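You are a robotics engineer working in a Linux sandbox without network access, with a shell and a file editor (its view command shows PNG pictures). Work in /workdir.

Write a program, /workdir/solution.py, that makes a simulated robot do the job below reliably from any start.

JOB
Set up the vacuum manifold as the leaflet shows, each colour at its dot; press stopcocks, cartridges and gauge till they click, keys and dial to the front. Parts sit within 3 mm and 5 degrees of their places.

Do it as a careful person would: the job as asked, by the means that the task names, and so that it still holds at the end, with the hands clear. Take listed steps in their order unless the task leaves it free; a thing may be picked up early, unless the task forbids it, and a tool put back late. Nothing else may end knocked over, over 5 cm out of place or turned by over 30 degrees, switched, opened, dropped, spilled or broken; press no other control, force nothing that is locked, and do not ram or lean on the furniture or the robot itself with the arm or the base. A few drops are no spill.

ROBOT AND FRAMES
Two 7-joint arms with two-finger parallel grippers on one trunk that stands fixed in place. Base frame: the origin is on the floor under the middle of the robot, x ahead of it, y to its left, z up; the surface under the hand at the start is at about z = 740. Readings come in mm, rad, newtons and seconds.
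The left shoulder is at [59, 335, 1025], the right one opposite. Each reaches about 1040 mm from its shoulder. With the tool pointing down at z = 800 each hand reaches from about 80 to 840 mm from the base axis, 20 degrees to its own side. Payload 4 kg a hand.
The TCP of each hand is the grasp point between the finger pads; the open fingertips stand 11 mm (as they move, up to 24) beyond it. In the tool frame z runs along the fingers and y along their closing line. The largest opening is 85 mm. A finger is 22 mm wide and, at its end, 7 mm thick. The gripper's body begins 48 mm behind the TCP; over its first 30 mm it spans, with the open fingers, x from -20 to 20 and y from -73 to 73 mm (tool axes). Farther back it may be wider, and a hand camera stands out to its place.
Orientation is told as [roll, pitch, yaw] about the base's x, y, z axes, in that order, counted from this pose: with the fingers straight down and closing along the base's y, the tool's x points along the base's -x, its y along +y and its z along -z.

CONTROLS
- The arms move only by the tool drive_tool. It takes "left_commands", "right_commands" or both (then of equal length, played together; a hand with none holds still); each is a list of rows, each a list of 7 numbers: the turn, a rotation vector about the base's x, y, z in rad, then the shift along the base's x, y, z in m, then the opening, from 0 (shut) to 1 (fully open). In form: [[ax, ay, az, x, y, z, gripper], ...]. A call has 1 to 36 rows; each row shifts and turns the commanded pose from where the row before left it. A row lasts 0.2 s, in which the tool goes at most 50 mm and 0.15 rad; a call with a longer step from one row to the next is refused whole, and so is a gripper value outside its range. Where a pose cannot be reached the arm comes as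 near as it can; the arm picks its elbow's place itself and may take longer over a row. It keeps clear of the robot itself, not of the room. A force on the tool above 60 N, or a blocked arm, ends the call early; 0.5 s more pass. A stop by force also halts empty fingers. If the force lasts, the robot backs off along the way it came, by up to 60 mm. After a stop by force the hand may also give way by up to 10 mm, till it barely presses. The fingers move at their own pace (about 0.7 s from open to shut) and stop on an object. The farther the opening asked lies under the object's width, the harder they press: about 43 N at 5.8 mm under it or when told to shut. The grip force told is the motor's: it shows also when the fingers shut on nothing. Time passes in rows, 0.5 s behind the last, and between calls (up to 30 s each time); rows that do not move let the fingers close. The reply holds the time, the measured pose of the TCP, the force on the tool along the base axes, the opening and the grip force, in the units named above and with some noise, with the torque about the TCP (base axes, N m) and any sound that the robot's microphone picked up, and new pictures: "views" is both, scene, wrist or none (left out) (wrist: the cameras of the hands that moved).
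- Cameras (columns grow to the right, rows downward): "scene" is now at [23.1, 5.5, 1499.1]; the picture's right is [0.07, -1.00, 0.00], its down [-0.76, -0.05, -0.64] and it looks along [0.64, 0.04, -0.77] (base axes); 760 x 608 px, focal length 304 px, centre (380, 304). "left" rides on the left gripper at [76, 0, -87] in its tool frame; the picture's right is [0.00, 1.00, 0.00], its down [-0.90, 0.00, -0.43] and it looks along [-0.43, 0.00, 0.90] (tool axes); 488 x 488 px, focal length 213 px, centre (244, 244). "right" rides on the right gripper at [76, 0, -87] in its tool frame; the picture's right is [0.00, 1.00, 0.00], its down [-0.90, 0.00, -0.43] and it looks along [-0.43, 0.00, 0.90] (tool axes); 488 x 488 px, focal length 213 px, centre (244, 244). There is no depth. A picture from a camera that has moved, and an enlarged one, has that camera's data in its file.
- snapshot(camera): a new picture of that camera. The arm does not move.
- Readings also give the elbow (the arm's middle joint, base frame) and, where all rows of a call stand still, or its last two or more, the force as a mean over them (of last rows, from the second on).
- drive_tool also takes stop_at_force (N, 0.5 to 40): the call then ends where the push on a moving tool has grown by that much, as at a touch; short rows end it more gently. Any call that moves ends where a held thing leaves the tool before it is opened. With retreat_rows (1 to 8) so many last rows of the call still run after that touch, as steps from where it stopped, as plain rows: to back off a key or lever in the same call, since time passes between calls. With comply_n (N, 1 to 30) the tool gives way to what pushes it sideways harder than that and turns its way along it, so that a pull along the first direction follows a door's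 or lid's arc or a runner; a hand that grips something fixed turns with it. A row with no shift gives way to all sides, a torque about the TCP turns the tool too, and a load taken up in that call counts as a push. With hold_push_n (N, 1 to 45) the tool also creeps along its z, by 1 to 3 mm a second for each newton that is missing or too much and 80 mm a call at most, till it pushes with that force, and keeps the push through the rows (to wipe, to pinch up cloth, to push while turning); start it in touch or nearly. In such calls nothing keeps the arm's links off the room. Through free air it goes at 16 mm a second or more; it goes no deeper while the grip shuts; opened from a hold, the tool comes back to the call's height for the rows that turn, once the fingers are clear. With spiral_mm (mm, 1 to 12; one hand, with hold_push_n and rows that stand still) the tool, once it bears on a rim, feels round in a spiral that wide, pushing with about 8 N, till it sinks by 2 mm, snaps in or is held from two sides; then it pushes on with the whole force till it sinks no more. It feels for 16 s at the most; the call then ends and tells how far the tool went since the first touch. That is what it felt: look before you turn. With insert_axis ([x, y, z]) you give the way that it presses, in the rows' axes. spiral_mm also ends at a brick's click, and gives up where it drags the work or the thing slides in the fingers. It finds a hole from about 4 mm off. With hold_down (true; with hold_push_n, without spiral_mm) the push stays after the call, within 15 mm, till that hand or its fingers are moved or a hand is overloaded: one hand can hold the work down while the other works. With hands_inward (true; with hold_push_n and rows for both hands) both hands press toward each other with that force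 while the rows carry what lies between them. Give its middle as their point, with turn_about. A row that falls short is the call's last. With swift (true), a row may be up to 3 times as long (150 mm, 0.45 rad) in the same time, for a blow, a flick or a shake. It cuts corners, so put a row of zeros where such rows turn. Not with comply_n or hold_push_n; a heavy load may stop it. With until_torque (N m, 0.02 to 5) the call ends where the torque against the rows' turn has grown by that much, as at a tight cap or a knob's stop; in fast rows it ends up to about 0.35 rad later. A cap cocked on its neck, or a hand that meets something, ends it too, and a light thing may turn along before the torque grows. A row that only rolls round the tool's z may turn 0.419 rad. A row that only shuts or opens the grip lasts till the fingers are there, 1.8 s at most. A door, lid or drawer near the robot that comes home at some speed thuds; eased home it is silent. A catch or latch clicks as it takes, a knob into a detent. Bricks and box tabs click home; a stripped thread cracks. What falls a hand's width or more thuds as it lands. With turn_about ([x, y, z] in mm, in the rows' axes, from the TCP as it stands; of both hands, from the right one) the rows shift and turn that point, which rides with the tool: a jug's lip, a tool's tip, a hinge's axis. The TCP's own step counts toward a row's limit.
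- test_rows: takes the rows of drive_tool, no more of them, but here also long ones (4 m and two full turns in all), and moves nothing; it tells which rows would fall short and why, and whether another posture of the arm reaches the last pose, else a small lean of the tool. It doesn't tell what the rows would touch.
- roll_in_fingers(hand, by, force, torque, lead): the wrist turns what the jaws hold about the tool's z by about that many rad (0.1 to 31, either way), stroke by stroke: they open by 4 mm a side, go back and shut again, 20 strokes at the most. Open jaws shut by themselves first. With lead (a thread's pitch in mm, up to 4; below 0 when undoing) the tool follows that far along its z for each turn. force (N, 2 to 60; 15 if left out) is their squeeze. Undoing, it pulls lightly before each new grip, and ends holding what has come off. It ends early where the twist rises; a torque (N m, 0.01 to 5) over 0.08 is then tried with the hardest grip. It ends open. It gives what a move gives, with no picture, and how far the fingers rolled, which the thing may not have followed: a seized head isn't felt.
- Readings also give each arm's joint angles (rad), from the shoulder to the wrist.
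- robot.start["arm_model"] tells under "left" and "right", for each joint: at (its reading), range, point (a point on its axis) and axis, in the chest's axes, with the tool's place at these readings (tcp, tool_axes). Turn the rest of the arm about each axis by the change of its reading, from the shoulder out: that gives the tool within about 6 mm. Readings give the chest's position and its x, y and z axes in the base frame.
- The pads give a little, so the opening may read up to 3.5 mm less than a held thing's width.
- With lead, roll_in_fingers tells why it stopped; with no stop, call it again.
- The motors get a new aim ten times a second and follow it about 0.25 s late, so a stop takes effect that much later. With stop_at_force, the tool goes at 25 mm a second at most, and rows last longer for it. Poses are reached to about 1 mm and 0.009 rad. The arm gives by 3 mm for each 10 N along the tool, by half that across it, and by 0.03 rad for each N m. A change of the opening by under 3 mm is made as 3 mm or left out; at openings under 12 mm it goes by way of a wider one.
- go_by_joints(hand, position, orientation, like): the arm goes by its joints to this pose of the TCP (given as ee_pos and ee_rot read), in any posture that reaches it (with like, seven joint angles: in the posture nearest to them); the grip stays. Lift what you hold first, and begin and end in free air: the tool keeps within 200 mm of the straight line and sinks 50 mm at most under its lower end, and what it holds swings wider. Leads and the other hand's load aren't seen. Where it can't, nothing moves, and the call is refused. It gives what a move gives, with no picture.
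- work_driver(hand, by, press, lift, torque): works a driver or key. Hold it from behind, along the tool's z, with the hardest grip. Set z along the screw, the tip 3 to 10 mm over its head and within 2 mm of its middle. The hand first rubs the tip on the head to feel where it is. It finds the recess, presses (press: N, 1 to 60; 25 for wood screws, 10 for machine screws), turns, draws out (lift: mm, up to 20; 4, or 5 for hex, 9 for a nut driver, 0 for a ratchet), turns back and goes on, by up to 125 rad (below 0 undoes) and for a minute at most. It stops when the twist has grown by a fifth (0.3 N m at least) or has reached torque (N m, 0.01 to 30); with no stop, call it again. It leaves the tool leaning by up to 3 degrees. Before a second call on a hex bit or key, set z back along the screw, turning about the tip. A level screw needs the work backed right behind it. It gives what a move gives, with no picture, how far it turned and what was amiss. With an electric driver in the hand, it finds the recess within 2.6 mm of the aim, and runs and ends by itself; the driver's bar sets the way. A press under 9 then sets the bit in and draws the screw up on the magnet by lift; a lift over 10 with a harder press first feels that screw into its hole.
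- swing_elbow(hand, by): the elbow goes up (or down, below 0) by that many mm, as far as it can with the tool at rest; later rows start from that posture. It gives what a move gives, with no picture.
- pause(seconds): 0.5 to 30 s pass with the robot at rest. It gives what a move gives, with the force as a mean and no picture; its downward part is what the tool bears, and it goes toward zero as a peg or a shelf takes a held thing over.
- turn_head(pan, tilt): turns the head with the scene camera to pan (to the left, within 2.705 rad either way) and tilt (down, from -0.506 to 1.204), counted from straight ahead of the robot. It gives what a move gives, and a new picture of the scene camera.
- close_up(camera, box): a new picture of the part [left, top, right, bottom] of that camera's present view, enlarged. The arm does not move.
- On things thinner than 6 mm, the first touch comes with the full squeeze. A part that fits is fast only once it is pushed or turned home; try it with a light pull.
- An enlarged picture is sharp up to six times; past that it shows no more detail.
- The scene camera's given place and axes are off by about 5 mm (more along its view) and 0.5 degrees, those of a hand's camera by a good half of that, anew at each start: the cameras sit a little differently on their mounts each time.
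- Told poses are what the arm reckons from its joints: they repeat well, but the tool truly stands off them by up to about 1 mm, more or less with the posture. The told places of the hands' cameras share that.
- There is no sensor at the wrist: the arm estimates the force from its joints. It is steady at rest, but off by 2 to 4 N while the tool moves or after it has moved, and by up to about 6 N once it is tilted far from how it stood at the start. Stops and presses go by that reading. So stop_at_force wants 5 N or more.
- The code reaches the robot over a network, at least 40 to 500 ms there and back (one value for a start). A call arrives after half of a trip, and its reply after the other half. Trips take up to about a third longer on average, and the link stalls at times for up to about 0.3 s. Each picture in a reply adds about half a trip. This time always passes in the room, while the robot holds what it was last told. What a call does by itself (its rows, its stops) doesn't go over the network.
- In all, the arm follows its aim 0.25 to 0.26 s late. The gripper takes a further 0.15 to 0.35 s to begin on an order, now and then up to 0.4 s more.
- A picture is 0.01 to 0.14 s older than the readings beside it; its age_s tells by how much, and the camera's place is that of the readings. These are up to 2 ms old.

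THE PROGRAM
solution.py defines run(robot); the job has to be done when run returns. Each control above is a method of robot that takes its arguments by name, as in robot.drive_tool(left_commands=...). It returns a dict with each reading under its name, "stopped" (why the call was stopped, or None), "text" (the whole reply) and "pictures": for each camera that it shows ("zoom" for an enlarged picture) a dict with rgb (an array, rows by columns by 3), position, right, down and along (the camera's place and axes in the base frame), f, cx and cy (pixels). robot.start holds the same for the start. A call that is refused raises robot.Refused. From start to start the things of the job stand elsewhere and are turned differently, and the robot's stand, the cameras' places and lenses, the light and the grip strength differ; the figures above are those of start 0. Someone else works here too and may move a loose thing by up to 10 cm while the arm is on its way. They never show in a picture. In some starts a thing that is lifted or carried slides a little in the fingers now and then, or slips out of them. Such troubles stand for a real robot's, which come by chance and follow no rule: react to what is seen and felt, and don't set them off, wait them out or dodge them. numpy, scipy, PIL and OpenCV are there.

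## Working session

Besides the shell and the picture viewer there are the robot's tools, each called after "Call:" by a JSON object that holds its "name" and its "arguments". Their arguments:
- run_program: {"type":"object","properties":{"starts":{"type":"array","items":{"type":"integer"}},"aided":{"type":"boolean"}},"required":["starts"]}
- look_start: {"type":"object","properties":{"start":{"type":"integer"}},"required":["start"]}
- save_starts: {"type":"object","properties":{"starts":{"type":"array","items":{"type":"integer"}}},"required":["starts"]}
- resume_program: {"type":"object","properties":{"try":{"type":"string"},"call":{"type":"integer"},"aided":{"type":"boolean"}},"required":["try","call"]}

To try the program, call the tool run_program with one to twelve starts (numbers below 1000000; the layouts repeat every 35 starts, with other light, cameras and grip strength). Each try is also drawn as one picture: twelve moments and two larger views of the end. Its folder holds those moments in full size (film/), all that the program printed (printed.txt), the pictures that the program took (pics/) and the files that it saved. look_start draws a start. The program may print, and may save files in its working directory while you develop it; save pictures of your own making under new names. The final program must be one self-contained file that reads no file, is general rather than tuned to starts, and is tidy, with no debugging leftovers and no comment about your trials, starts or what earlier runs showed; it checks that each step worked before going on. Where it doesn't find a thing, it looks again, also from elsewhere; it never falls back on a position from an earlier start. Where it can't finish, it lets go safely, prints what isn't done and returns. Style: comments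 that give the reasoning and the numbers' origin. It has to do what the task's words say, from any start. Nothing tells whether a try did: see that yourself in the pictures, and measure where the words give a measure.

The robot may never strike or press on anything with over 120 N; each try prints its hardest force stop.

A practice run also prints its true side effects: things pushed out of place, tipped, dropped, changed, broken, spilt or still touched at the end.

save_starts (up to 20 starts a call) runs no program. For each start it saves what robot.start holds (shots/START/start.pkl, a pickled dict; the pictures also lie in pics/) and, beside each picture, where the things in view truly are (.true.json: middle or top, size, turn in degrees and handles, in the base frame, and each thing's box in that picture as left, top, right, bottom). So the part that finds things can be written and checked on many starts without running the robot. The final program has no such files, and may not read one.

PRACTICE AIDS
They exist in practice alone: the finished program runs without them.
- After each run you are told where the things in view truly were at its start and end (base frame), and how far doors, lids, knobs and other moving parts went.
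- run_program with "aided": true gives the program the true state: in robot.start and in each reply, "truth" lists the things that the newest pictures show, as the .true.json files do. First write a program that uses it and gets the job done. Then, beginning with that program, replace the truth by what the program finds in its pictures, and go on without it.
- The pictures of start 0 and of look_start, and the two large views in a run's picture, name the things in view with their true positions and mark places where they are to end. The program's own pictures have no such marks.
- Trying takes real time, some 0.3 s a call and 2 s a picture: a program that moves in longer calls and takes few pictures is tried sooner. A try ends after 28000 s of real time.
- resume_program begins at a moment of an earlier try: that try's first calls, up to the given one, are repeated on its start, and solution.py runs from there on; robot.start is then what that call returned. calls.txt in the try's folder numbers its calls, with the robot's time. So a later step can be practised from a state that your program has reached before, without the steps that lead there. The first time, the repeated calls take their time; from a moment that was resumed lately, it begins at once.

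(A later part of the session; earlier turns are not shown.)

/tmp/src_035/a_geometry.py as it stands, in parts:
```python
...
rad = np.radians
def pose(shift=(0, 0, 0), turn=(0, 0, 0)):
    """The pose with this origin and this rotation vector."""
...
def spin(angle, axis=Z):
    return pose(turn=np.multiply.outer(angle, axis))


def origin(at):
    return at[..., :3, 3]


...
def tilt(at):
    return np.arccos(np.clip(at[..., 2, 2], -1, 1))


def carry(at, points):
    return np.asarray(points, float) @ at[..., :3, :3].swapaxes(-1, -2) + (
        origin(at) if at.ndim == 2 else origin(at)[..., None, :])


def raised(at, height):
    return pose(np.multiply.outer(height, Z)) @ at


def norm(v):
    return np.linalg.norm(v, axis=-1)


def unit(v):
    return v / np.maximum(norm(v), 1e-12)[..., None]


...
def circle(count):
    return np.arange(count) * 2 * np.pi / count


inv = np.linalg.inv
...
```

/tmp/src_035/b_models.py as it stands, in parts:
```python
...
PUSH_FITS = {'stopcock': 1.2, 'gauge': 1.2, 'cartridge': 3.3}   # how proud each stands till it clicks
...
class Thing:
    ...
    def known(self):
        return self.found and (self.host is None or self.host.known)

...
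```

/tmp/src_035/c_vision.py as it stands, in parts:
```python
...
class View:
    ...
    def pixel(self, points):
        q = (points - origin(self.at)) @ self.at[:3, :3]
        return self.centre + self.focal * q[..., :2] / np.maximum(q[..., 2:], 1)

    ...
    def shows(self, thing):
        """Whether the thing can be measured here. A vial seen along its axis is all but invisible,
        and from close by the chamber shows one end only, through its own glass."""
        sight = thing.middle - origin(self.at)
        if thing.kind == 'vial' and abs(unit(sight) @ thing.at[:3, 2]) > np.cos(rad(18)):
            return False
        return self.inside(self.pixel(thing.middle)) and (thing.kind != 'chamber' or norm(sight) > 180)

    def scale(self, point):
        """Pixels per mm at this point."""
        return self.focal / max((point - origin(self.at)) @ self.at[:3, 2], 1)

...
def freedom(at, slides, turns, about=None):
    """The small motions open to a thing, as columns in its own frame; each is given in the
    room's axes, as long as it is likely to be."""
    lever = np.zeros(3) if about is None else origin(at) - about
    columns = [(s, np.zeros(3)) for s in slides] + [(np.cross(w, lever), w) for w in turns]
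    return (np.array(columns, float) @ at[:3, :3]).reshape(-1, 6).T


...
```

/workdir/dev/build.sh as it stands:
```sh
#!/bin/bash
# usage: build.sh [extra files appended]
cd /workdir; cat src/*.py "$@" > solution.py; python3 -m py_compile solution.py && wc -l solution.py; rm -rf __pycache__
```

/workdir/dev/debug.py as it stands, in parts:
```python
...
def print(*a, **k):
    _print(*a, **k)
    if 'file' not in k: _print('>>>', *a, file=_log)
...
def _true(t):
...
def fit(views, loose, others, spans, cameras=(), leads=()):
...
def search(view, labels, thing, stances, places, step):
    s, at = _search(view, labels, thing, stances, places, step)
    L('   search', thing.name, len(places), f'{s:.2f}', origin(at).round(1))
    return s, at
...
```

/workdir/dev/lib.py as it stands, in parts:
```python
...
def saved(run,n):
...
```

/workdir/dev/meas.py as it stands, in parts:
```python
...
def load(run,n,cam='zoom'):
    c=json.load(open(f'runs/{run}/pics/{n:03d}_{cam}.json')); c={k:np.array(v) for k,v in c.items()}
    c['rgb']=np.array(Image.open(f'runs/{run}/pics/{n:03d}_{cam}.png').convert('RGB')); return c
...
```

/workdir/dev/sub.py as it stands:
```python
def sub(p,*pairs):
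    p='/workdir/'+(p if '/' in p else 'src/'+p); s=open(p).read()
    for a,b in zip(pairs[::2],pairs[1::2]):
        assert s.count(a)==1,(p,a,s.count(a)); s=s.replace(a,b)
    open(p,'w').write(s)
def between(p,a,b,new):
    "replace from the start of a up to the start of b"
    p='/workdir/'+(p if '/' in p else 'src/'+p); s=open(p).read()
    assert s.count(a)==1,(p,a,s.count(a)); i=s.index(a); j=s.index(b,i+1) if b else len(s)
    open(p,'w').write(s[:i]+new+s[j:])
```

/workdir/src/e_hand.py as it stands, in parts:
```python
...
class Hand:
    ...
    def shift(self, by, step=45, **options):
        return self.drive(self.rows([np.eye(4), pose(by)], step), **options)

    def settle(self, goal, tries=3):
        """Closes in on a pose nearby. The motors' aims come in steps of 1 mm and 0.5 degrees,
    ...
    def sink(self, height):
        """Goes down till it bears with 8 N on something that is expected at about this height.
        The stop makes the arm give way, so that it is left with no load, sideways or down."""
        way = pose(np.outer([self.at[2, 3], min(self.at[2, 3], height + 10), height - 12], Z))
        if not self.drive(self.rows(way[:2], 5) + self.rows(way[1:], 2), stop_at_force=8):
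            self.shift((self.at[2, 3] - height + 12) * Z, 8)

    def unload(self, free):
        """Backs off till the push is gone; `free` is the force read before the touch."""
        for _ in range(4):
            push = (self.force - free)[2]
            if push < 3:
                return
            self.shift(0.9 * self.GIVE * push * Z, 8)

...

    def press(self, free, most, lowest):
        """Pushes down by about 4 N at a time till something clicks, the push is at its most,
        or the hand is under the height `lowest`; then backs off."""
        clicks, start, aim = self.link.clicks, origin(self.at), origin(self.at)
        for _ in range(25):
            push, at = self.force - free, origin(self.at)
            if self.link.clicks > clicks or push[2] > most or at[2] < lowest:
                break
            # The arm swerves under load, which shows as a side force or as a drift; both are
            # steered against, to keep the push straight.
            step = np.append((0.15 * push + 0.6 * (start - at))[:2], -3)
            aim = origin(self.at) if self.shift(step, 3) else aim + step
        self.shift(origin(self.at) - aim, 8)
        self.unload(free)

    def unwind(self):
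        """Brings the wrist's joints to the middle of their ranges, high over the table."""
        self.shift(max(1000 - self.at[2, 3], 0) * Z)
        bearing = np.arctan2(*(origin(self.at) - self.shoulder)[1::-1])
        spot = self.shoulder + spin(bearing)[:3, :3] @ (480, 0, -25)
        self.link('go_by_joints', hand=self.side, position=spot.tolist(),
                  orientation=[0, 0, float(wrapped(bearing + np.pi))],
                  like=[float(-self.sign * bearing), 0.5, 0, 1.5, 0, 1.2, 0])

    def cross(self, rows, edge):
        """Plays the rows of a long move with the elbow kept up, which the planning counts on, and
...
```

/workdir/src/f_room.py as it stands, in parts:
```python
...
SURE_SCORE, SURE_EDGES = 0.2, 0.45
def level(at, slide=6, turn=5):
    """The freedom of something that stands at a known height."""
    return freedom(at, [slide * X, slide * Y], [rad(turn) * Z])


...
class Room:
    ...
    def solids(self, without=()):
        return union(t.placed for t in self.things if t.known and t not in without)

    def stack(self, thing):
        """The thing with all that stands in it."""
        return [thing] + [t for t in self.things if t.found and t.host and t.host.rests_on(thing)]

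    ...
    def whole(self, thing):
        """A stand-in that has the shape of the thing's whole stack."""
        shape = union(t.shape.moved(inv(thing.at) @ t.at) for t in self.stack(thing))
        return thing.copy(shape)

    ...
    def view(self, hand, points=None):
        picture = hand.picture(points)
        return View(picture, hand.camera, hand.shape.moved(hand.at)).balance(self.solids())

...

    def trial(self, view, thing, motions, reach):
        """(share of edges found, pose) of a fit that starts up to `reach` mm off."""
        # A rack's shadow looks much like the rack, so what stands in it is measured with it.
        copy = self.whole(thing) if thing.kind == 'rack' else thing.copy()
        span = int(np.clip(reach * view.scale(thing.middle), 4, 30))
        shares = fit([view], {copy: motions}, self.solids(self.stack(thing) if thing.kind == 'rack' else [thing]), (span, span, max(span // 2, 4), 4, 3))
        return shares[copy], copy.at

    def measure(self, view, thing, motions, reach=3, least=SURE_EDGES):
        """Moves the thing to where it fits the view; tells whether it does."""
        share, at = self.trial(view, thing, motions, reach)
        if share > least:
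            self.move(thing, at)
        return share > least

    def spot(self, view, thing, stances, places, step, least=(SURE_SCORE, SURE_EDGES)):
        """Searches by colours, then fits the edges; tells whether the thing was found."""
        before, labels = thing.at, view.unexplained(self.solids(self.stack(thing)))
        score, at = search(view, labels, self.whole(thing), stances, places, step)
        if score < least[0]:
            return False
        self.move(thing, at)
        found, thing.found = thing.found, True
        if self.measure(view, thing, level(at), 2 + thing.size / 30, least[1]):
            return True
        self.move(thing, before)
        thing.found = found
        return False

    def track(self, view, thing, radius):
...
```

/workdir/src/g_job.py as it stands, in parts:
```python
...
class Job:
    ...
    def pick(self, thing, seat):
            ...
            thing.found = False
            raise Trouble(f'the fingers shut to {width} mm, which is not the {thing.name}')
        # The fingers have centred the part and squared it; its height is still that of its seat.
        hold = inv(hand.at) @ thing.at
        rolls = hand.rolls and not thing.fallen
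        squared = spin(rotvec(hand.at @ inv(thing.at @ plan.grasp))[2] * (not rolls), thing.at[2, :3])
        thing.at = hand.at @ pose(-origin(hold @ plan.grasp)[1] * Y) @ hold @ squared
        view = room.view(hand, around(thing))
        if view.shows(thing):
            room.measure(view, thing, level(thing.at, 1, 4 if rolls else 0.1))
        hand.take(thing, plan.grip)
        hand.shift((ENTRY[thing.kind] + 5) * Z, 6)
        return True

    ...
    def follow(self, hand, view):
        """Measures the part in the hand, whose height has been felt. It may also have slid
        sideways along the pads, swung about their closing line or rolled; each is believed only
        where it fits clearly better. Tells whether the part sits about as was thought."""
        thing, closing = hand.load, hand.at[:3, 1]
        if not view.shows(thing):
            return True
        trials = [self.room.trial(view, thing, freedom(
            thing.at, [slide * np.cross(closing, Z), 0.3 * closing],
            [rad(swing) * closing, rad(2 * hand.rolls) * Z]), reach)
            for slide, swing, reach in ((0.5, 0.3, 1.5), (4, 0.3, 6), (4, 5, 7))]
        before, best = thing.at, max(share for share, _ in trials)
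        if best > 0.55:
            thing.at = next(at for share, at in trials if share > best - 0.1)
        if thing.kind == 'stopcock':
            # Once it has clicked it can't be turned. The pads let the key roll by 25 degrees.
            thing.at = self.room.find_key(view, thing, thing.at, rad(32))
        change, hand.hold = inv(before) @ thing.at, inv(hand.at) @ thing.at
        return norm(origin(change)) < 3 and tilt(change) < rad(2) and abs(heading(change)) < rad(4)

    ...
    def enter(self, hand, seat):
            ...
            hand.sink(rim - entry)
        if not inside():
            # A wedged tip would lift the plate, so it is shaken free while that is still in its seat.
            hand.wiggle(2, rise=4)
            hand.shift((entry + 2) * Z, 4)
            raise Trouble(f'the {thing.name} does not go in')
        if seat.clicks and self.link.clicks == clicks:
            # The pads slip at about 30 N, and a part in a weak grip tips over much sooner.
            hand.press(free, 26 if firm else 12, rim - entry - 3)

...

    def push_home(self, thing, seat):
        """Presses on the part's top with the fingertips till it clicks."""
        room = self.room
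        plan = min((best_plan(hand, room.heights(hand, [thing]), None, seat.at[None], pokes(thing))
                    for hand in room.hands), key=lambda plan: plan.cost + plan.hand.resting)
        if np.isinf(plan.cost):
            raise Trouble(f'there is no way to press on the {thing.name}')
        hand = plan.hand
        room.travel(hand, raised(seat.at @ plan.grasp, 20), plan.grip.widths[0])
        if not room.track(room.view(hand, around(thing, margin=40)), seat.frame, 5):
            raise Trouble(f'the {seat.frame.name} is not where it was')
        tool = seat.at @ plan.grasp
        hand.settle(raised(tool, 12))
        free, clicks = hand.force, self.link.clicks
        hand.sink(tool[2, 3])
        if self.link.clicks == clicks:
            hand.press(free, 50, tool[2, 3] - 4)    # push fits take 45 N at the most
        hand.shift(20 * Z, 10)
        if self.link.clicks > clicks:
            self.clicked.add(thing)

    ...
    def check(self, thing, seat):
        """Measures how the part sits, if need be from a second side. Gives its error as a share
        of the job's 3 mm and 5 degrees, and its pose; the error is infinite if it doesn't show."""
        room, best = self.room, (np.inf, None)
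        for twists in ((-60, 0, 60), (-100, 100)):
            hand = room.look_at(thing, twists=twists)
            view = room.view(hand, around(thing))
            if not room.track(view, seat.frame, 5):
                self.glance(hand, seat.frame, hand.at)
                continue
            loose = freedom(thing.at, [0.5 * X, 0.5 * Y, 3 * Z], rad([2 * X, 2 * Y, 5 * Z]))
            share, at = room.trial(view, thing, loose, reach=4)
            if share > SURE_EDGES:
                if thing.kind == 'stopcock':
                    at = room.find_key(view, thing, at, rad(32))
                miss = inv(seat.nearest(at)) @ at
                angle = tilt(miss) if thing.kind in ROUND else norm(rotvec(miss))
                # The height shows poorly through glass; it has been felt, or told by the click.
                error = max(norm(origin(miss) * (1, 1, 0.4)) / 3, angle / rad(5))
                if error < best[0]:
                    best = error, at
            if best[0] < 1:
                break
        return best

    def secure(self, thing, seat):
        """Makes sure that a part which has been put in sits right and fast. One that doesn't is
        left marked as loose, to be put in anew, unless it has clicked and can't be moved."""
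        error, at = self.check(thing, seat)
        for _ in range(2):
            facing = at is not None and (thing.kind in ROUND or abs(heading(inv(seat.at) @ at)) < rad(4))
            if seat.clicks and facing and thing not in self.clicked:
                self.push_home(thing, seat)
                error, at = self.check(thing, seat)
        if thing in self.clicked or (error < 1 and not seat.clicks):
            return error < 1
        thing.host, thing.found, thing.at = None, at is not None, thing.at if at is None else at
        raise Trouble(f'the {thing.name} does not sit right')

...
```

```bash
cd /workdir; cat dev/sub.py; cat dev/sum.sh; sed -n 60,100p src/a_geometry.py
```

```text
def sub(p,*pairs):
    p='/workdir/'+(p if '/' in p else 'src/'+p); s=open(p).read()
    for a,b in zip(pairs[::2],pairs[1::2]):
        assert s.count(a)==1,(p,a,s.count(a)); s=s.replace(a,b)
    open(p,'w').write(s)
def between(p,a,b,new):
    "replace from the start of a up to the start of b"
    p='/workdir/'+(p if '/' in p else 'src/'+p); s=open(p).read()
    assert s.count(a)==1,(p,a,s.count(a)); i=s.index(a); j=s.index(b,i+1) if b else len(s)
    open(p,'w').write(s[:i]+new+s[j:])
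#!/bin/bash
# the story of a try in short
for d in /workdir/runs/$1*; do echo "--- $d"; grep -v "fit key" $d/log.txt | grep -n -E "^== (install|shove|push_home)|   plan .*(relay|width \(.*, -)|>>>|   check (inf|[1-9])" | cut -c1-${2:-130} | sed 's/ cpu[0-9]*//' | awk '/== install/{h=$0;next}{if(h!=""){print h;h=""};print}' | uniq -f1 -c | cut -c6-; done
def raised(at, height):
    return pose(np.multiply.outer(height, Z)) @ at


def norm(v):
    return np.linalg.norm(v, axis=-1)


def unit(v):
    return v / np.maximum(norm(v), 1e-12)[..., None]


def dot(a, b):
    return (a * b).sum(-1)


def wrapped(angle):
    return (angle + np.pi) % (2 * np.pi) - np.pi


def circle(count):
    return np.arange(count) * 2 * np.pi / count


inv = np.linalg.inv

# Paints as they look on a level surface once the table is balanced to its own value.
PAINTS = {
    'table': (150, 140, 115), 'red': (180, 45, 40), 'yellow': (195, 155, 25),
    'green': (50, 125, 70), 'blue': (45, 80, 150), 'black': (38, 38, 38),
    'white': (205, 203, 195), 'slate': (62, 66, 72), 'grey': (120, 132, 130),
    'glass': (120, 142, 146), 'frost': (135, 138, 128), 'brass': (150, 110, 25),
    'hole': (70, 70, 68), 'hand': (45, 44, 42), 'any': (128, 128, 128)}
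PAINT = {name: i for i, name in enumerate(PAINTS)}
RGB = np.array(list(PAINTS.values()), float)


class Shape:
    """A union of boxes and cylinders (along their own z), each with a paint."""

    def __init__(self, at, half, round_, paint):
```

```bash
cd /workdir; cp -r src /tmp/src_038; cat > /tmp/e.py <<'E'
exec(open('/workdir/dev/sub.py').read())
between('f_room.py','    def trial(self, view','    def measure(self', '''    def trial(self, view, thing, motions, reach):
        """(share of edges found, pose) of a fit that starts up to `reach` mm off."""
        # A rack's shadow looks much like the rack, so what stands in it is measured with it.
        copy, own = (self.whole(thing), self.stack(thing)) if thing in self.racks else (thing.copy(), [thing])
        span = int(np.clip(reach * view.scale(thing.middle), 4, 30))
        shares = fit([view], {copy: motions}, self.solids(own), (span, span, max(span // 2, 4), 4, 3))
        return shares[copy], copy.at

    def in_fingers(self, view, thing, slides, turns, reach):
        """A trial of a held part whose height is known. Seen from the side, the last millimetre of
        that height would pass for a slide or a swing, so there it is left open during the fit."""
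        slant = np.arccos(-unit(thing.middle - origin(view.at))[2])
        play = min(0.3 * np.tan(slant) ** 2, 2) * Z
        share, at = self.trial(view, thing, freedom(thing.at, [*slides, play], turns), reach)
        return share, raised(at, thing.at[2, 3] - at[2, 3])

    def in_seat(self, view, thing, fast):
        """A trial of a part that has been put in. Unless it is `fast`, a push fit may stand up to
        6 mm proud; it may also lean, which takes a tall one's top out of one fit's reach."""
        leans = [(0, 0, 0)] + [rad(6) * way for way in spin(circle(6))[:, :3, 0] if thing.kind in PUSH_FITS]
        home, trials = thing.at, []
        for proud, lean in itertools.product((0,) if fast else (0, PUSH_FITS[thing.kind] + 1), leans):
            thing.at = home @ pose(proud * Z, lean)
            loose = freedom(thing.at, [0.5 * X, 0.5 * Y, 3 * Z], rad([2 * X, 2 * Y, 5 * Z]))
            trials.append(self.trial(view, thing, loose, reach=4))
        thing.at, best = home, max(share for share, _ in trials)
        return next(trial for trial in trials if trial[0] > best - 0.08)    # ties go to the plainer start

''')
sub('g_job.py','''        if view.shows(thing):
            room.measure(view, thing, level(thing.at, 1, 4 if rolls else 0.1))
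''','''        if view.shows(thing):
            share, at = room.in_fingers(view, thing, [X, Y], [rad(4 if rolls else 0.1) * Z], 3)
            thing.at = at if share > SURE_EDGES else thing.at
''','''        trials = [self.room.trial(view, thing, freedom(
            thing.at, [slide * np.cross(closing, Z), 0.3 * closing],
            [rad(swing) * closing, rad(2 * hand.rolls) * Z]), reach)
            for slide, swing, reach in ((0.5, 0.3, 1.5), (4, 0.3, 6), (4, 5, 7))]
''','''        trials = [self.room.in_fingers(view, thing, [slide * np.cross(closing, Z), 0.3 * closing],
                                       [rad(swing) * closing, rad(2 * hand.rolls) * Z], reach)
                  for slide, swing, reach in ((0.5, 0.3, 2), (4, 0.3, 6), (4, 5, 7))]
''','''            loose = freedom(thing.at, [0.5 * X, 0.5 * Y, 3 * Z], rad([2 * X, 2 * Y, 5 * Z]))
            share, at = room.trial(view, thing, loose, reach=4)
''','''            share, at = room.in_seat(view, thing, fast=thing in self.clicked or not seat.clicks)
''')
E
python3 /tmp/e.py; cat > /tmp/t3.py <<'E'
import sys,re,time; sys.path.insert(0,'/workdir/dev'); from lib import *
for run in sys.argv[2:]:
  L=open(f'/workdir/runs/{run}/log.txt').read().split('\n'); L=[l for l in L if 'fit key' not in l]
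  for i,l in enumerate(L[:-3]):
    ms=[re.match(r'   fit (.*) q(\d\.\d+)',x) for x in L[i:i+3]]
    if all(ms) and len({m.group(1) for m in ms})==1 and re.search(sys.argv[1],ms[0].group(1)) and ('fit plate' in L[i-1] or 'fit rack' in L[i-1] or 'fit base' in L[i-1] or 'search plate' in L[i-1] or 'search rack' in L[i-1]):
        j=i
        while 'close_up' not in L[j]: j-=1
        if '[0. 0. 4.' not in L[j-1] and 'drive' not in L[j-1]: continue
        n=int(L[j].split()[0]); v,room=saved(run,n); t=room.by[ms[0].group(1)]
        tool=min(room.tools,key=lambda t:norm(origin(t)-origin(v.at))); closing=tool[:3,1]
        along=unit(np.cross(closing,Z)); along*=np.sign(along@(t.middle-origin(v.at)))
        out=[]
        for slide,swing,reach in ((0.5,0.3,2),(4,0.3,6),(4,5,7)):
            sh,at=room.in_fingers(v,t,[slide*np.cross(closing,Z),0.3*closing],[rad(swing)*closing,rad(0)*Z],reach)
            out.append('%.2f s%+.1f t%.0f'%(sh,(origin(at)-origin(t.at))@along,np.degrees(tilt(at))))
        m=re.search(r'tilt \d+/(\d+)',L[i])
        print(run[:3],run[9:],n,t.name[:10],'sl%.0f'%np.degrees(np.arccos(-unit(t.middle-origin(v.at))[2])),'was',[m.group(2) for m in ms],'t%.0f'%np.degrees(tilt(t.at)),'now',out,'true',m and m.group(1))
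E
python3 /tmp/t3.py cartridge 038_start7 038_start17 038_start9 035_start1
```

```text
038 7 445 black cart sl32 was ['0.75', '0.75', '0.77'] t0 now ['0.76 s-0.0 t0', '0.76 s-0.0 t0', '0.79 s-0.2 t0'] true None
038 7 521 blue cartr sl68 was ['0.31', '0.30', '0.59'] t0 now ['0.57 s-1.3 t0', '0.56 s-2.0 t0', '0.55 s-2.2 t4'] true 0
038 7 526 blue cartr sl74 was ['0.56', '0.57', '0.60'] t0 now ['0.58 s-0.1 t0', '0.58 s-0.2 t0', '0.58 s+0.1 t2'] true 7
038 7 877 blue cartr sl79 was ['0.15', '0.24', '0.17'] t0 now ['0.24 s+0.0 t0', '0.51 s+3.4 t0', '0.49 s+3.6 t1'] true 2
038 7 968 blue cartr sl68 was ['0.22', '0.34', '0.59'] t0 now ['0.61 s-1.4 t0', '0.61 s-2.9 t0', '0.67 s-2.2 t2'] true 0
038 7 974 blue cartr sl75 was ['0.52', '0.53', '0.53'] t0 now ['0.51 s-1.0 t0', '0.51 s-1.9 t0', '0.51 s-1.9 t0'] true 7
038 7 1024 green cart sl68 was ['0.39', '0.36', '0.61'] t0 now ['0.62 s-1.4 t0', '0.55 s-2.5 t0', '0.62 s-2.8 t4'] true 0
038 7 1029 green cart sl74 was ['0.63', '0.62', '0.62'] t0 now ['0.60 s-0.2 t0', '0.59 s-0.3 t0', '0.59 s+0.3 t3'] true 6
038 7 1063 yellow car sl68 was ['0.27', '0.31', '0.53'] t0 now ['0.63 s-1.2 t0', '0.65 s-2.3 t0', '0.59 s-2.6 t4'] true 0
038 7 1098 red cartri sl68 was ['0.12', '0.33', '0.59'] t0 now ['0.61 s-0.6 t0', '0.61 s-1.2 t0', '0.60 s-1.2 t4'] true 0
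038 7 1103 red cartri sl75 was ['0.50', '0.49', '0.51'] t0 now ['0.51 s-0.1 t0', '0.50 s-0.4 t0', '0.48 s+0.4 t3'] true 7
038 7 1173 black cart sl91 was ['0.16', '0.17', '0.37'] t0 now ['0.23 s+0.4 t0', '0.44 s+3.1 t0', '0.46 s+3.9 t3'] true None
038 7 1212 black cart sl31 was ['0.64', '0.65', '0.64'] t0 now ['0.66 s-0.0 t1', '0.66 s-0.0 t1', '0.64 s-0.2 t1'] true None
038 17 422 black cart sl32 was ['0.62', '0.62', '0.62'] t0 now ['0.63 s-0.6 t0', '0.63 s-0.6 t0', '0.63 s-0.6 t0'] true None
038 17 468 blue cartr sl69 was ['0.22', '0.27', '0.54'] t0 now ['0.60 s-1.4 t0', '0.58 s-1.9 t0', '0.61 s-1.9 t1'] true 0
038 17 498 green cart sl68 was ['0.41', '0.41', '0.62'] t0 now ['0.57 s-0.7 t0', '0.58 s-1.1 t0', '0.56 s-1.2 t3'] true 0
038 17 503 green cart sl75 was ['0.60', '0.58', '0.60'] t0 now ['0.58 s-0.2 t0', '0.59 s-0.3 t0', '0.60 s+0.1 t2'] true 6
038 17 552 yellow car sl68 was ['0.38', '0.36', '0.57'] t0 now ['0.52 s-0.6 t0', '0.50 s-0.9 t0', '0.51 s-0.8 t1'] true 0
038 17 559 yellow car sl72 was ['0.48', '0.49', '0.54'] t0 now ['0.52 s+0.0 t0', '0.49 s+0.0 t0', '0.45 s+0.1 t1'] true 4
038 17 586 red cartri sl68 was ['0.47', '0.48', '0.59'] t0 now ['0.50 s-0.6 t0', '0.48 s-0.9 t0', '0.52 s-1.1 t0'] true 0
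038 17 591 red cartri sl71 was ['0.51', '0.52', '0.50'] t0 now ['0.50 s-0.1 t0', '0.50 s-0.2 t0', '0.48 s+0.2 t2'] true 4
038 9 477 black cart sl50 was ['0.44', '0.48', '0.59'] t0 now ['0.46 s-1.6 t1', '0.54 s-2.7 t1', '0.60 s-2.7 t2'] true None
038 9 571 black cart sl51 was ['0.35', '0.53', '0.50'] t0 now ['0.51 s+1.1 t0', '0.56 s+2.2 t0', '0.52 s+2.6 t1'] true None
038 9 632 blue cartr sl4 was ['0.84', '0.84', '0.82'] t0 now ['0.81 s-0.2 t0', '0.81 s-0.3 t0', '0.81 s+1.0 t1'] true 0
038 9 662 green cart sl4 was ['0.77', '0.77', '0.85'] t0 now ['0.77 s-0.2 t0', '0.77 s-0.3 t0', '0.85 s+7.2 t7'] true 0
038 9 697 yellow car sl81 was ['0.23', '0.13', '0.26'] t0 now ['0.68 s-1.6 t1', '0.72 s-2.6 t0', '0.72 s-2.7 t0'] true 0
038 9 734 red cartri sl89 was ['0.26', '0.37', '0.36'] t0 now ['0.24 s+0.0 t0', '0.60 s-2.1 t0', '0.59 s-1.6 t1'] true 1
035 1 551 red cartri sl69 was ['0.21', '0.24', '0.44'] t0 now ['0.37 s-0.4 t0', '0.37 s-1.1 t0', '0.44 s-1.4 t6'] true 1
035 1 582 black cart sl69 was ['0.38', '0.31', '0.45'] t0 now ['0.57 s-0.9 t0', '0.54 s-1.6 t0', '0.55 s-1.5 t0'] true None
035 1 672 yellow car sl5 was ['0.73', '0.79', '0.80'] t0 now ['0.71 s-0.5 t0', '0.79 s-0.7 t0', '0.81 s+2.4 t3'] true 2
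035 1 692 yellow car sl4 was ['0.92', '0.92', '0.92'] t0 now ['0.94 s+0.8 t0', '0.94 s+1.2 t0', '0.93 s-0.2 t1'] true 1
035 1 712 yellow car sl69 was ['0.15', '0.31', '0.44'] t0 now ['0.48 s-0.1 t1', '0.46 s-0.2 t1', '0.47 s-0.4 t5'] true 1
035 1 730 yellow car sl69 was ['0.04', '0.33', '0.48'] t0 now ['0.48 s+0.1 t0', '0.44 s+0.6 t0', '0.48 s+0.3 t5'] true 0
035 1 746 yellow car sl67 was ['0.07', '0.12', '0.12'] t0 now ['0.07 s-0.0 t0', '0.16 s+1.7 t0', '0.32 s-2.1 t9'] true 1
035 1 753 yellow car sl68 was ['0.28', '0.25', '0.24'] t0 now ['0.26 s+0.1 t0', '0.25 s+1.7 t0', '0.48 s-3.3 t6'] true 0
035 1 758 yellow car sl68 was ['0.16', '0.19', '0.23'] t0 now ['0.20 s+0.3 t0', '0.19 s-4.2 t0', '0.48 s-2.0 t5'] true 0
035 1 763 yellow car sl68 was ['0.16', '0.17', '0.16'] t0 now ['0.12 s-0.0 t0', '0.19 s-1.1 t0', '0.46 s-1.2 t5'] true 0
035 1 769 yellow car sl68 was ['0.16', '0.15', '0.23'] t0 now ['0.22 s+0.1 t0', '0.45 s-0.5 t0', '0.48 s-1.0 t4'] true 0
035 1 774 yellow car sl68 was ['0.20', '0.15', '0.21'] t0 now ['0.29 s+0.6 t0', '0.51 s+0.1 t0', '0.44 s-0.9 t4'] true 0
035 1 780 yellow car sl68 was ['0.15', '0.17', '0.24'] t0 now ['0.21 s+0.1 t0', '0.36 s-9.2 t0', '0.46 s-1.5 t4'] true 0
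035 1 785 yellow car sl68 was ['0.19', '0.18', '0.19'] t0 now ['0.27 s+0.2 t0', '0.46 s-1.3 t0', '0.47 s-1.4 t4'] true 0
035 1 790 yellow car sl68 was ['0.13', '0.21', '0.19'] t0 now ['0.22 s+0.2 t0', '0.23 s-5.1 t0', '0.46 s-1.4 t4'] true 0
035 1 795 yellow car sl68 was ['0.23', '0.23', '0.25'] t0 now ['0.29 s+0.3 t0', '0.49 s-4.1 t0', '0.55 s-2.3 t5'] true 0
035 1 800 yellow car sl68 was ['0.21', '0.16', '0.23'] t0 now ['0.21 s-0.0 t0', '0.20 s+2.6 t0', '0.50 s-1.7 t5'] true 0
035 1 805 yellow car sl68 was ['0.15', '0.14', '0.20'] t0 now ['0.20 s+0.2 t0', '0.50 s+0.1 t0', '0.48 s-1.0 t5'] true 0
035 1 812 yellow car sl68 was ['0.14', '0.17', '0.25'] t0 now ['0.28 s+0.1 t0', '0.37 s-9.7 t0', '0.48 s-1.0 t4'] true 0
035 1 818 yellow car sl67 was ['0.21', '0.22', '0.25'] t0 now ['0.25 s+0.3 t0', '0.19 s+0.2 t0', '0.45 s-0.9 t4'] true 0
035 1 823 yellow car sl67 was ['0.15', '0.15', '0.23'] t0 now ['0.14 s-0.1 t0', '0.46 s-4.0 t0', '0.52 s-2.2 t6'] true 0
035 1 829 yellow car sl68 was ['0.22', '0.14', '0.22'] t0 now ['0.23 s+0.1 t0', '0.25 s+2.7 t0', '0.48 s-0.9 t4'] true 0
035 1 834 yellow car sl68 was ['0.23', '0.12', '0.23'] t0 now ['0.24 s+0.2 t0', '0.23 s+2.2 t0', '0.50 s-1.1 t4'] true 0
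035 1 839 yellow car sl68 was ['0.19', '0.19', '0.20'] t0 now ['0.19 s-0.4 t0', '0.21 s-2.5 t0', '0.53 s-2.1 t5'] true 0
035 1 845 yellow car sl68 was ['0.21', '0.17', '0.22'] t0 now ['0.26 s+0.5 t0', '0.28 s+0.5 t0', '0.53 s-2.2 t5'] true 0
035 1 850 yellow car sl67 was ['0.13', '0.20', '0.21'] t0 now ['0.24 s-0.3 t0', '0.20 s+0.2 t0', '0.53 s-1.1 t4'] true 0
035 1 856 yellow car sl67 was ['0.15', '0.21', '0.20'] t0 now ['0.28 s-0.2 t0', '0.19 s-2.7 t0', '0.47 s-1.5 t4'] true 0
035 1 863 yellow car sl68 was ['0.20', '0.14', '0.25'] t0 now ['0.20 s-0.2 t0', '0.20 s-1.6 t0', '0.45 s-1.1 t4'] true 0
035 1 868 yellow car sl67 was ['0.16', '0.19', '0.22'] t0 now ['0.26 s+0.2 t0', '0.16 s+0.5 t0', '0.48 s-1.1 t4'] true 0
035 1 873 yellow car sl67 was ['0.20', '0.20', '0.18'] t0 now ['0.20 s+0.1 t0', '0.24 s+1.6 t0', '0.52 s-2.1 t5'] true 1
035 1 878 yellow car sl68 was ['0.22', '0.23', '0.25'] t0 now ['0.24 s-0.1 t0', '0.22 s-1.6 t0', '0.47 s-0.7 t3'] true 0
035 1 884 yellow car sl67 was ['0.25', '0.15', '0.25'] t0 now ['0.27 s+0.1 t0', '0.18 s-1.5 t0', '0.52 s+1.0 t1'] true 0
035 1 889 yellow car sl68 was ['0.16', '0.18', '0.19'] t0 now ['0.24 s-0.0 t0', '0.39 s-3.2 t0', '0.45 s-2.0 t5'] true 0
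035 1 894 yellow car sl68 was ['0.15', '0.19', '0.19'] t0 now ['0.14 s-0.2 t0', '0.44 s-1.9 t0', '0.46 s-1.2 t4'] true 0
```

```bash
cd /workdir; cat > /tmp/e.py <<'E'
exec(open('/workdir/dev/sub.py').read())
sub('g_job.py','''    def push_home(self, thing, seat):
        """Presses on the part's top with the fingertips till it clicks."""
        room = self.room
''','''    def push_home(self, thing, seat, at):
        """Presses with the fingertips on the part's top till it clicks. A part that leans at this
        pose would stay so, so its top is first drawn over its seat."""
        room, lean = self.room, carry(at, thing.height * Z) - carry(seat.at, thing.height * Z)
''','''        hand.settle(raised(tool, 12))
        free, clicks = hand.force, self.link.clicks
        hand.sink(tool[2, 3])
        if self.link.clicks == clicks:
            hand.press(free, 50, tool[2, 3] - 4)    # push fits take 45 N at the most
''','''        hand.settle(pose(lean + 8 * Z) @ tool)
        free, clicks = hand.force, self.link.clicks
        hand.sink(tool[2, 3] + lean[2])
        if self.link.clicks == clicks:
            hand.press(free, 50, tool[2, 3] - 4, origin(tool))      # push fits take 45 N at the most
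''','self.push_home(thing, seat)\n','self.push_home(thing, seat, at)\n',
'hand.press(free, 26 if firm else 12, rim - entry - 3)','hand.press(free, 26 if firm else 12, rim - entry - 3, origin(hand.at))')
between('e_hand.py','    def press(self','    def unwind','''    def press(self, free, most, lowest, over):
        """Pushes down by about 4 N at a time till something clicks, the push is at its most,
        or the hand is under the height `lowest`; then backs off. Past the first 5 N, which give
        the fingertips a hold, it pushes harder only when it is `over` that point."""
        clicks, aim = self.link.clicks, origin(self.at)
        for _ in range(25):
            push, at = self.force - free, origin(self.at)
            if self.link.clicks > clicks or push[2] > most or at[2] < lowest:
                break
            # The arm swerves under load, which shows as a side force or as a drift; both are
            # steered against, to keep the push straight.
            miss = (over - at)[:2]
            step = np.append(0.15 * push[:2] + 0.6 * miss * (push[2] > 5 or norm(miss) < 2),
                             -3 * (push[2] < 5 or norm(miss) < 2))
            aim = origin(self.at) if self.shift(step, 3) else aim + step
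        self.shift((origin(self.at) - aim), 8)
        self.unload(free)

''')
sub('e_hand.py','self.shift((origin(self.at) - aim), 8)','self.shift(origin(self.at) - aim, 8)')
E
python3 /tmp/e.py; cat dev/mkresume.py; cat shots/0/pics/*scene*.true.json | python3 -c "
import json,sys
d=json.load(sys.stdin); d=d.get('things',d) if isinstance(d,dict) else d
for u in d:
    if 'red' in u['name'] or 'rack' in u['name'] or 'gauge' in u['name']: print(u)"
```

```text
"""mkresume.py RUN CALL [snippet.py]: builds solution.py so that it goes on from that call with the room as it was last saved"""
import sys,glob,pickle,base64,subprocess,re
import numpy as np
run,call=sys.argv[1],int(sys.argv[2])
d=glob.glob(f'/workdir/runs/{run}')[0]
log=open(d+'/log.txt').read()
cam={int(m[1]):m[2] for m in re.finditer(r"^(\d+) \w+ \{'camera': '(\w+)'",log,re.M)}
files=sorted((int(f.split('/')[-1][:-4]),f) for f in glob.glob(d+'/ov/*.pkl'))
mounts={}; homes={}
for n,f in files:
    if n>call: break
    s=pickle.load(open(f,'rb')); mounts[cam[n]]=(s['mount'].tolist(),np.array(s['gain']).tolist()); things=s['things']
    for i,(at,h) in enumerate(things):
        if h in (3,4) and at is not None and things[h][0] is not None:
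            local=np.linalg.inv(things[h][0])@at
            if i not in homes or n<45: homes[i]=(h,local.tolist())
state=dict(table=np.array(s.get('table',[(170,-540),(960,800)])).tolist(),mounts=mounts,homes=homes,things=[(None if at is None else at.tolist(),h) for at,h in things])
snippet=open(sys.argv[3]).read() if len(sys.argv)>3 else 'job.work()'
body='\n'.join('        '+l for l in snippet.splitlines())
open('/tmp/resume_hook.py','w').write(open('/workdir/dev/debug.py').read()+f'''
STATE={state!r}
def run(robot):
    try:
        _n[0]={call}
        robot.start['pictures']={{s: robot.snapshot(camera=s)['pictures'][s] for s in ('left','right')}}
        robot.start.update({{k: v for k, v in robot.pause(seconds=0.5).items() if k != 'pictures'}})
        job=Job(robot); room=job.room; by={{t.name:t for t in room.things}}
        for t,(at,h) in zip(room.things,STATE['things']):
            t.found=at is not None; t.at=np.eye(4) if at is None else np.array(at); t.host=None if h is None else room.things[h]
        for i,(h,local) in STATE['homes'].items():
            x=min(SLOTS[round(room.things[h].size)],key=lambda x:abs(x-local[0][3]))
            room.things[i].home=Seat(room.things[h],pose((x,0,RACK_TOP-ENTRY[room.things[i].kind])),turns=24)
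        for c,name in ((room.camera,'scene'),(room.hands[0].camera,'left'),(room.hands[1].camera,'right')):
            c.mount,c.gain=map(np.array,STATE['mounts'][name])
        for h in room.hands: h.opening=round(h.width)
        seat_of={{t:s for step in job.steps for t,s in step.items()}}
        for t,s in seat_of.items():
            if t.host is s.host:
                job.done.add(t)
                if s.clicks: job.clicked.add(t)
        room.table=np.array(STATE['table'])
        job.prepare=lambda: None
{body}
    except Exception: print(traceback.format_exc())
''')
subprocess.run(['dev/build.sh','/tmp/resume_hook.py'],cwd='/workdir')
{'name': 'red catch vial', 'centre': [768.0, -178.0, 766.0], 'size': [18.0, 18.0, 52.0], 'yaw': -8.0, 'tilt': 0, 'foot_top_z': [740.0, 792.0], 'box': [445, 271, 453, 285]}
{'name': 'red luer stopcock', 'centre': [602.0, -95.0, 765.0], 'size': [14.0, 24.0, 32.0], 'yaw': -95.0, 'tilt': 0, 'foot_top_z': [748.0, 781.0], 'box': [423, 310, 428, 320]}
{'name': 'red silica cartridge', 'centre': [697.0, -345.0, 780.0], 'size': [21.0, 20.0, 62.0], 'yaw': -94.0, 'tilt': 0, 'foot_top_z': [748.0, 811.0], 'box': [500, 285, 511, 300]}
```

```bash
cd /workdir; cat > /tmp/t4.py <<'E'
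import sys,re; sys.path.insert(0,'/workdir/dev'); from lib import *
from scipy.signal import find_peaks
for run,n in (('038_start7',514),('038_start7',961),('038_start7',1015),('038_start7',1055),('038_start7',1090),('038_start17',461),('038_start17',491),('038_start17',544),('038_start17',579),('035_start1',544),('038_start9',689),('038_start9',726)):
    v,room=saved(run,n)
    tool=min(room.tools,key=lambda t:norm(origin(t)-origin(v.at)))
    t=min(room.cartridges,key=lambda c:norm(c.middle-origin(tool)))
    near=unit((origin(v.at)-t.middle)*(1,1,0)); out=[]
    for r,z0 in ((7.5,7),(7.5,22),(7.8,36),(7.8,52),(10.5,59),(10.5,62)):
        zs=np.arange(z0-3,z0+4,0.05); P=origin(t.at)+r*near+zs[:,None]*Z
        prof=cv2.remap(v.rgb,v.pixel(P)[None].astype(np.float32),None,cv2.INTER_LINEAR)[0].sum(1)
        g=np.gradient(cv2.GaussianBlur(prof[None],(0,0),3)[0])
        g={36:-g,52:g,59:-g,62:g}.get(z0,abs(g))
        out.append(zs[g.argmax()]-z0)
    print(run,n,t.colour,'slant %.0f'%np.degrees(np.arccos(-unit(t.middle-origin(v.at))[2])),np.round(out,1),np.round(np.array(out)-np.mean(out[2:4]),1))
E
python3 /tmp/t4.py
cat > /tmp/sn.py <<'E'
t=by['green cartridge']; seat=seat_of[t]; job.clicked.discard(t)
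for k in range(2):
    e,at=job.check(t,seat); print('check',e,np.degrees(tilt(inv(seat.at)@at)),_true(t))
    job.push_home(t,seat,at)
e,at=job.check(t,seat); print('check',e,np.degrees(tilt(inv(seat.at)@at)),_true(t))
E
python3 dev/mkresume.py 038_start7 1045 /tmp/sn.py
```

```text
038_start7 514 blue slant 68 [1.7 2.4 2.  2.3 1.6 1.6] [-0.5  0.2 -0.1  0.1 -0.6 -0.6]
038_start7 961 blue slant 68 [1.1 1.9 1.6 1.8 1.2 3.6] [-0.6  0.2 -0.1  0.1 -0.5  1.9]
038_start7 1015 green slant 68 [1.1 1.9 1.5 1.8 1.1 1.1] [-0.5  0.2 -0.1  0.1 -0.5 -0.5]
038_start7 1055 yellow slant 68 [1.3 2.2 1.8 2.1 1.5 1.4] [-0.7  0.2 -0.1  0.1 -0.5 -0.5]
038_start7 1090 red slant 68 [1.3 2.  1.5 1.6 0.9 0.9] [-0.3  0.4 -0.   0.  -0.6 -0.7]
038_start17 461 blue slant 69 [1.  1.8 1.3 1.5 0.8 0.8] [-0.4  0.3 -0.1  0.1 -0.6 -0.6]
038_start17 491 green slant 69 [0.9 1.5 1.  1.  0.3 0.3] [-0.1  0.4 -0.   0.  -0.7 -0.7]
038_start17 544 yellow slant 68 [1.1 1.6 1.  1.1 0.3 0.3] [ 0.1  0.6 -0.   0.  -0.7 -0.7]
038_start17 579 red slant 68 [1.3 1.8 1.2 1.3 0.5 0.5] [ 0.1  0.6 -0.   0.  -0.7 -0.7]
035_start1 544 red slant 69 [0.9 1.4 0.8 0.9 0.2 0.1] [ 0.1  0.5 -0.   0.  -0.7 -0.7]
038_start9 689 yellow slant 81 [1.2 1.3 1.5 1.9 0.7 1.1] [-0.5 -0.4 -0.2  0.2 -1.  -0.6]
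038_start9 726 red slant 89 [1.6 1.7 2.  2.3 0.8 1.5] [-0.5 -0.5 -0.1  0.1 -1.3 -0.6]
2233 solution.py
```

Call:
{"name": "resume_program", "arguments": {"try": "038_start7", "call": 1045, "aided": true}}

```text
start 7: the program ran to its end; ended at 2171 s after 52 calls; force stops 0; side effects: none; picture: runs/039_start7/film.png
truly, at the start (base frame, mm): manifold base middle [490.0, 95.0, 759.0], turned 151.0 degrees; red catch vial middle [721.0, 23.0, 766.0], turned -121.0 degrees; yellow catch vial middle [805.0, 58.0, 766.0], turned -124.0 degrees; green catch vial middle [771.0, -30.0, 766.0], turned -173.0 degrees; blue catch vial middle [726.0, 241.0, 766.0], turned -90.0 degrees; black catch vial middle [767.0, 264.0, 766.0], turned -163.0 degrees; glass chamber middle [546.0, 381.0, 775.0], turned -62.0 degrees; manifold top plate middle [762.0, 453.0, 754.0], turned -2.0 degrees; red luer stopcock middle [566.0, -186.0, 765.0], turned -108.0 degrees; red silica cartridge middle [713.0, -320.0, 780.0], turned -74.0 degrees; yellow luer stopcock middle [540.0, -266.0, 765.0], turned -108.0 degrees; yellow silica cartridge middle [689.0, -239.0, 780.0], turned -74.0 degrees; green luer stopcock middle [579.0, -146.0, 765.0], turned -108.0 degrees; green silica cartridge middle [677.0, -199.0, 780.0], turned -74.0 degrees; blue luer stopcock middle [527.0, -306.0, 765.0], turned -108.0 degrees; blue silica cartridge middle [665.0, -158.0, 780.0], turned -74.0 degrees
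truly, at the end (base frame, mm): manifold base middle [491.0, 95.0, 759.0], turned 151.0 degrees; blue catch vial middle [488.0, 97.0, 787.0], turned 2.0 degrees; black catch vial middle [458.0, 113.0, 787.0], turned -116.0 degrees; glass chamber middle [499.0, 89.0, 789.0], turned -29.0 degrees; manifold top plate middle [499.0, 89.0, 833.0], turned 151.0 degrees; red luer stopcock middle [578.0, 51.0, 854.0], turned 151.0 degrees; red silica cartridge middle [710.0, -321.0, 780.0], turned -77.0 degrees; yellow luer stopcock middle [549.0, 67.0, 854.0], turned 148.0 degrees; yellow silica cartridge middle [690.0, -239.0, 780.0], turned -77.0 degrees; green luer stopcock middle [519.0, 84.0, 854.0], turned 152.0 degrees; green silica cartridge middle [517.0, 80.0, 894.0], turned 116.0 degrees; blue luer stopcock middle [489.0, 101.0, 854.0], turned 151.0 degrees; blue silica cartridge middle [487.0, 95.0, 894.0], turned -62.0 degrees; black luer stopcock middle [460.0, 117.0, 854.0], turned 152.0 degrees; black silica cartridge middle [564.0, 154.0, 749.0], turned 121.0 degrees; vacuum gauge middle [421.0, 133.0, 871.0], turned 151.0 degrees
check 1.2261615119132758 6.130807559566379 | err [-2.3  2.8  0. ] yaw 0 tilt 0/7
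check 0.09384897074095987 0.3469792365828366 | err [-0.1  1.1  0. ] yaw 0 tilt 0/0
check 0.10902474882017403 0.21251262761178613 | err [-0.8 -0.1  0. ] yaw 0 tilt 0/0
```

```bash
cd /workdir; grep -v "fit " runs/039_start7/log.txt | cut -c1-130 | sed -n 5,36p
```

```text
1048 t2103 r drive 12 [ 0.5 48.8 39.2] at [466.0, 80.5, 993.2] F [-2.1, -0.7, 0.8] w 26.2 0.0
1049 close_up {'camera': 'right', 'box': [142, 108, 304, 270]}
   search plate 21 0.36 [498.4  86.7 819. ]
   check 1.23
>>> check 1.2261615119132758 6.130807559566379 | err [-2.3  2.8  0. ] yaw 0 tilt 0/7
== push_home green cartridge cpu6
1050 t2111 r drive 26 [ 50.   -0.6 -23.8] at [516.3, 79.5, 969.5] F [-0.9, -0.5, 2.8] w 0.0 36.3 q [0.609, 0.822, -0.304, 0.885, 0
1051 close_up {'camera': 'right', 'box': [164, 148, 326, 310]}
   search plate 21 0.10 [499.1  89.7 819. ]
1052 t2113 r drive 1 [  3.9  -5.1 -10.1] at [520.0, 74.5, 959.6] F [0.0, -2.1, 2.0] w 0.0 36.6
1053 t2116 r drive 12 [  0.    0.  -20.3] at [520.5, 75.0, 949.8] F [0.6, -0.1, 3.1] w 0.0 36.1 stopped in row 11 (right hand): th
== press cpu6
1054 t2117 r drive 2 [ 0.1  0.3 -3. ] at [520.2, 74.7, 949.7] F [-0.2, 0.5, 5.4] w 0.0 36.2
1055 t2118 r drive 2 [-0.   0.4 -3. ] at [520.6, 75.5, 949.5] F [-0.7, 0.6, 8.9] w 0.0 35.9
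1056 t2119 r drive 2 [-3.1  2.9  0. ] at [517.5, 77.7, 949.5] F [-0.7, -1.0, 9.1] w 0.0 34.9
1057 t2120 r drive 1 [-1.3  1.4  0. ] at [516.1, 78.8, 949.4] F [-0.4, -1.2, 9.4] w 0.0 35.2
1058 t2121 r drive 2 [-0.4  0.7 -3. ] at [516.6, 80.1, 949.5] F [-1.6, -1.3, 13.0] w 0.0 35.0
1059 t2122 r drive 2 [-0.9 -0.1 -3. ] at [515.7, 80.1, 949.1] F [-2.2, -1.7, 16.8] w 0.0 35.2
1060 t2123 r drive 2 [-0.4 -0.2 -3. ] at [515.6, 79.5, 948.9] F [-2.3, -2.1, 19.8] w 0.0 35.3
1061 t2124 r drive 2 [-0.4  0.1 -3. ] at [515.4, 79.6, 948.8] F [-2.1, -2.5, 23.9] w 0.0 35.3
1062 t2125 r drive 2 [-0.2  0.  -3. ] at [515.6, 79.8, 948.8] F [-2.8, -3.2, 27.9] w 0.0 34.6
1063 t2126 r drive 2 [-0.4 -0.2 -3. ] at [515.4, 79.9, 948.8] F [-2.5, -3.7, 31.6] w 0.0 34.6
1064 t2127 r drive 2 [-0.3 -0.4 -3. ] at [515.5, 80.0, 948.8] F [-2.9, -4.0, 35.3] w 0.0 35.2
1065 t2128 r drive 2 [-0.4 -0.5 -3. ] at [515.5, 79.7, 948.7] F [-3.4, -3.7, 39.0] w 0.0 34.6
1066 t2129 r drive 2 [-0.5 -0.2 -3. ] at [515.4, 79.7, 948.7] F [-3.5, -4.2, 42.8] w 0.0 34.4
1067 t2130 r drive 2 [-0.4 -0.3 -3. ] at [515.5, 79.9, 948.7] F [-4.1, -4.9, 46.8] w 0.0 34.9
1068 t2132 r drive 2 [-0.6 -0.5 -3. ] at [515.2, 79.5, 948.7] F [-3.8, -4.4, 50.1] w 0.0 34.9
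1069 t2132 r drive 2 [-0.4 -0.2 -3. ] at [515.2, 79.6, 948.7] F [-4.1, -4.6, 53.9] w 0.0 35.2
1070 t2134 r drive 6 [ 4.2  1.4 40.9] at [514.7, 78.5, 949.1] F [-1.2, 0.3, 2.6] w 0.0 35.0
1071 t2136 r drive 3 [ 0.  0. 20.] at [515.1, 78.3, 968.7] F [-1.2, -0.5, 0.8] w 0.0 36.3
== check green cartridge cpu6
1072 t2140 r drive 18 [-49.5 -48.6 -14.7] at [465.4, 29.9, 953.7] F [-0.4, -0.7, 2.8] w 0.0 36.4 q [0.714, 0.457, -0.005, 1.607, -
```

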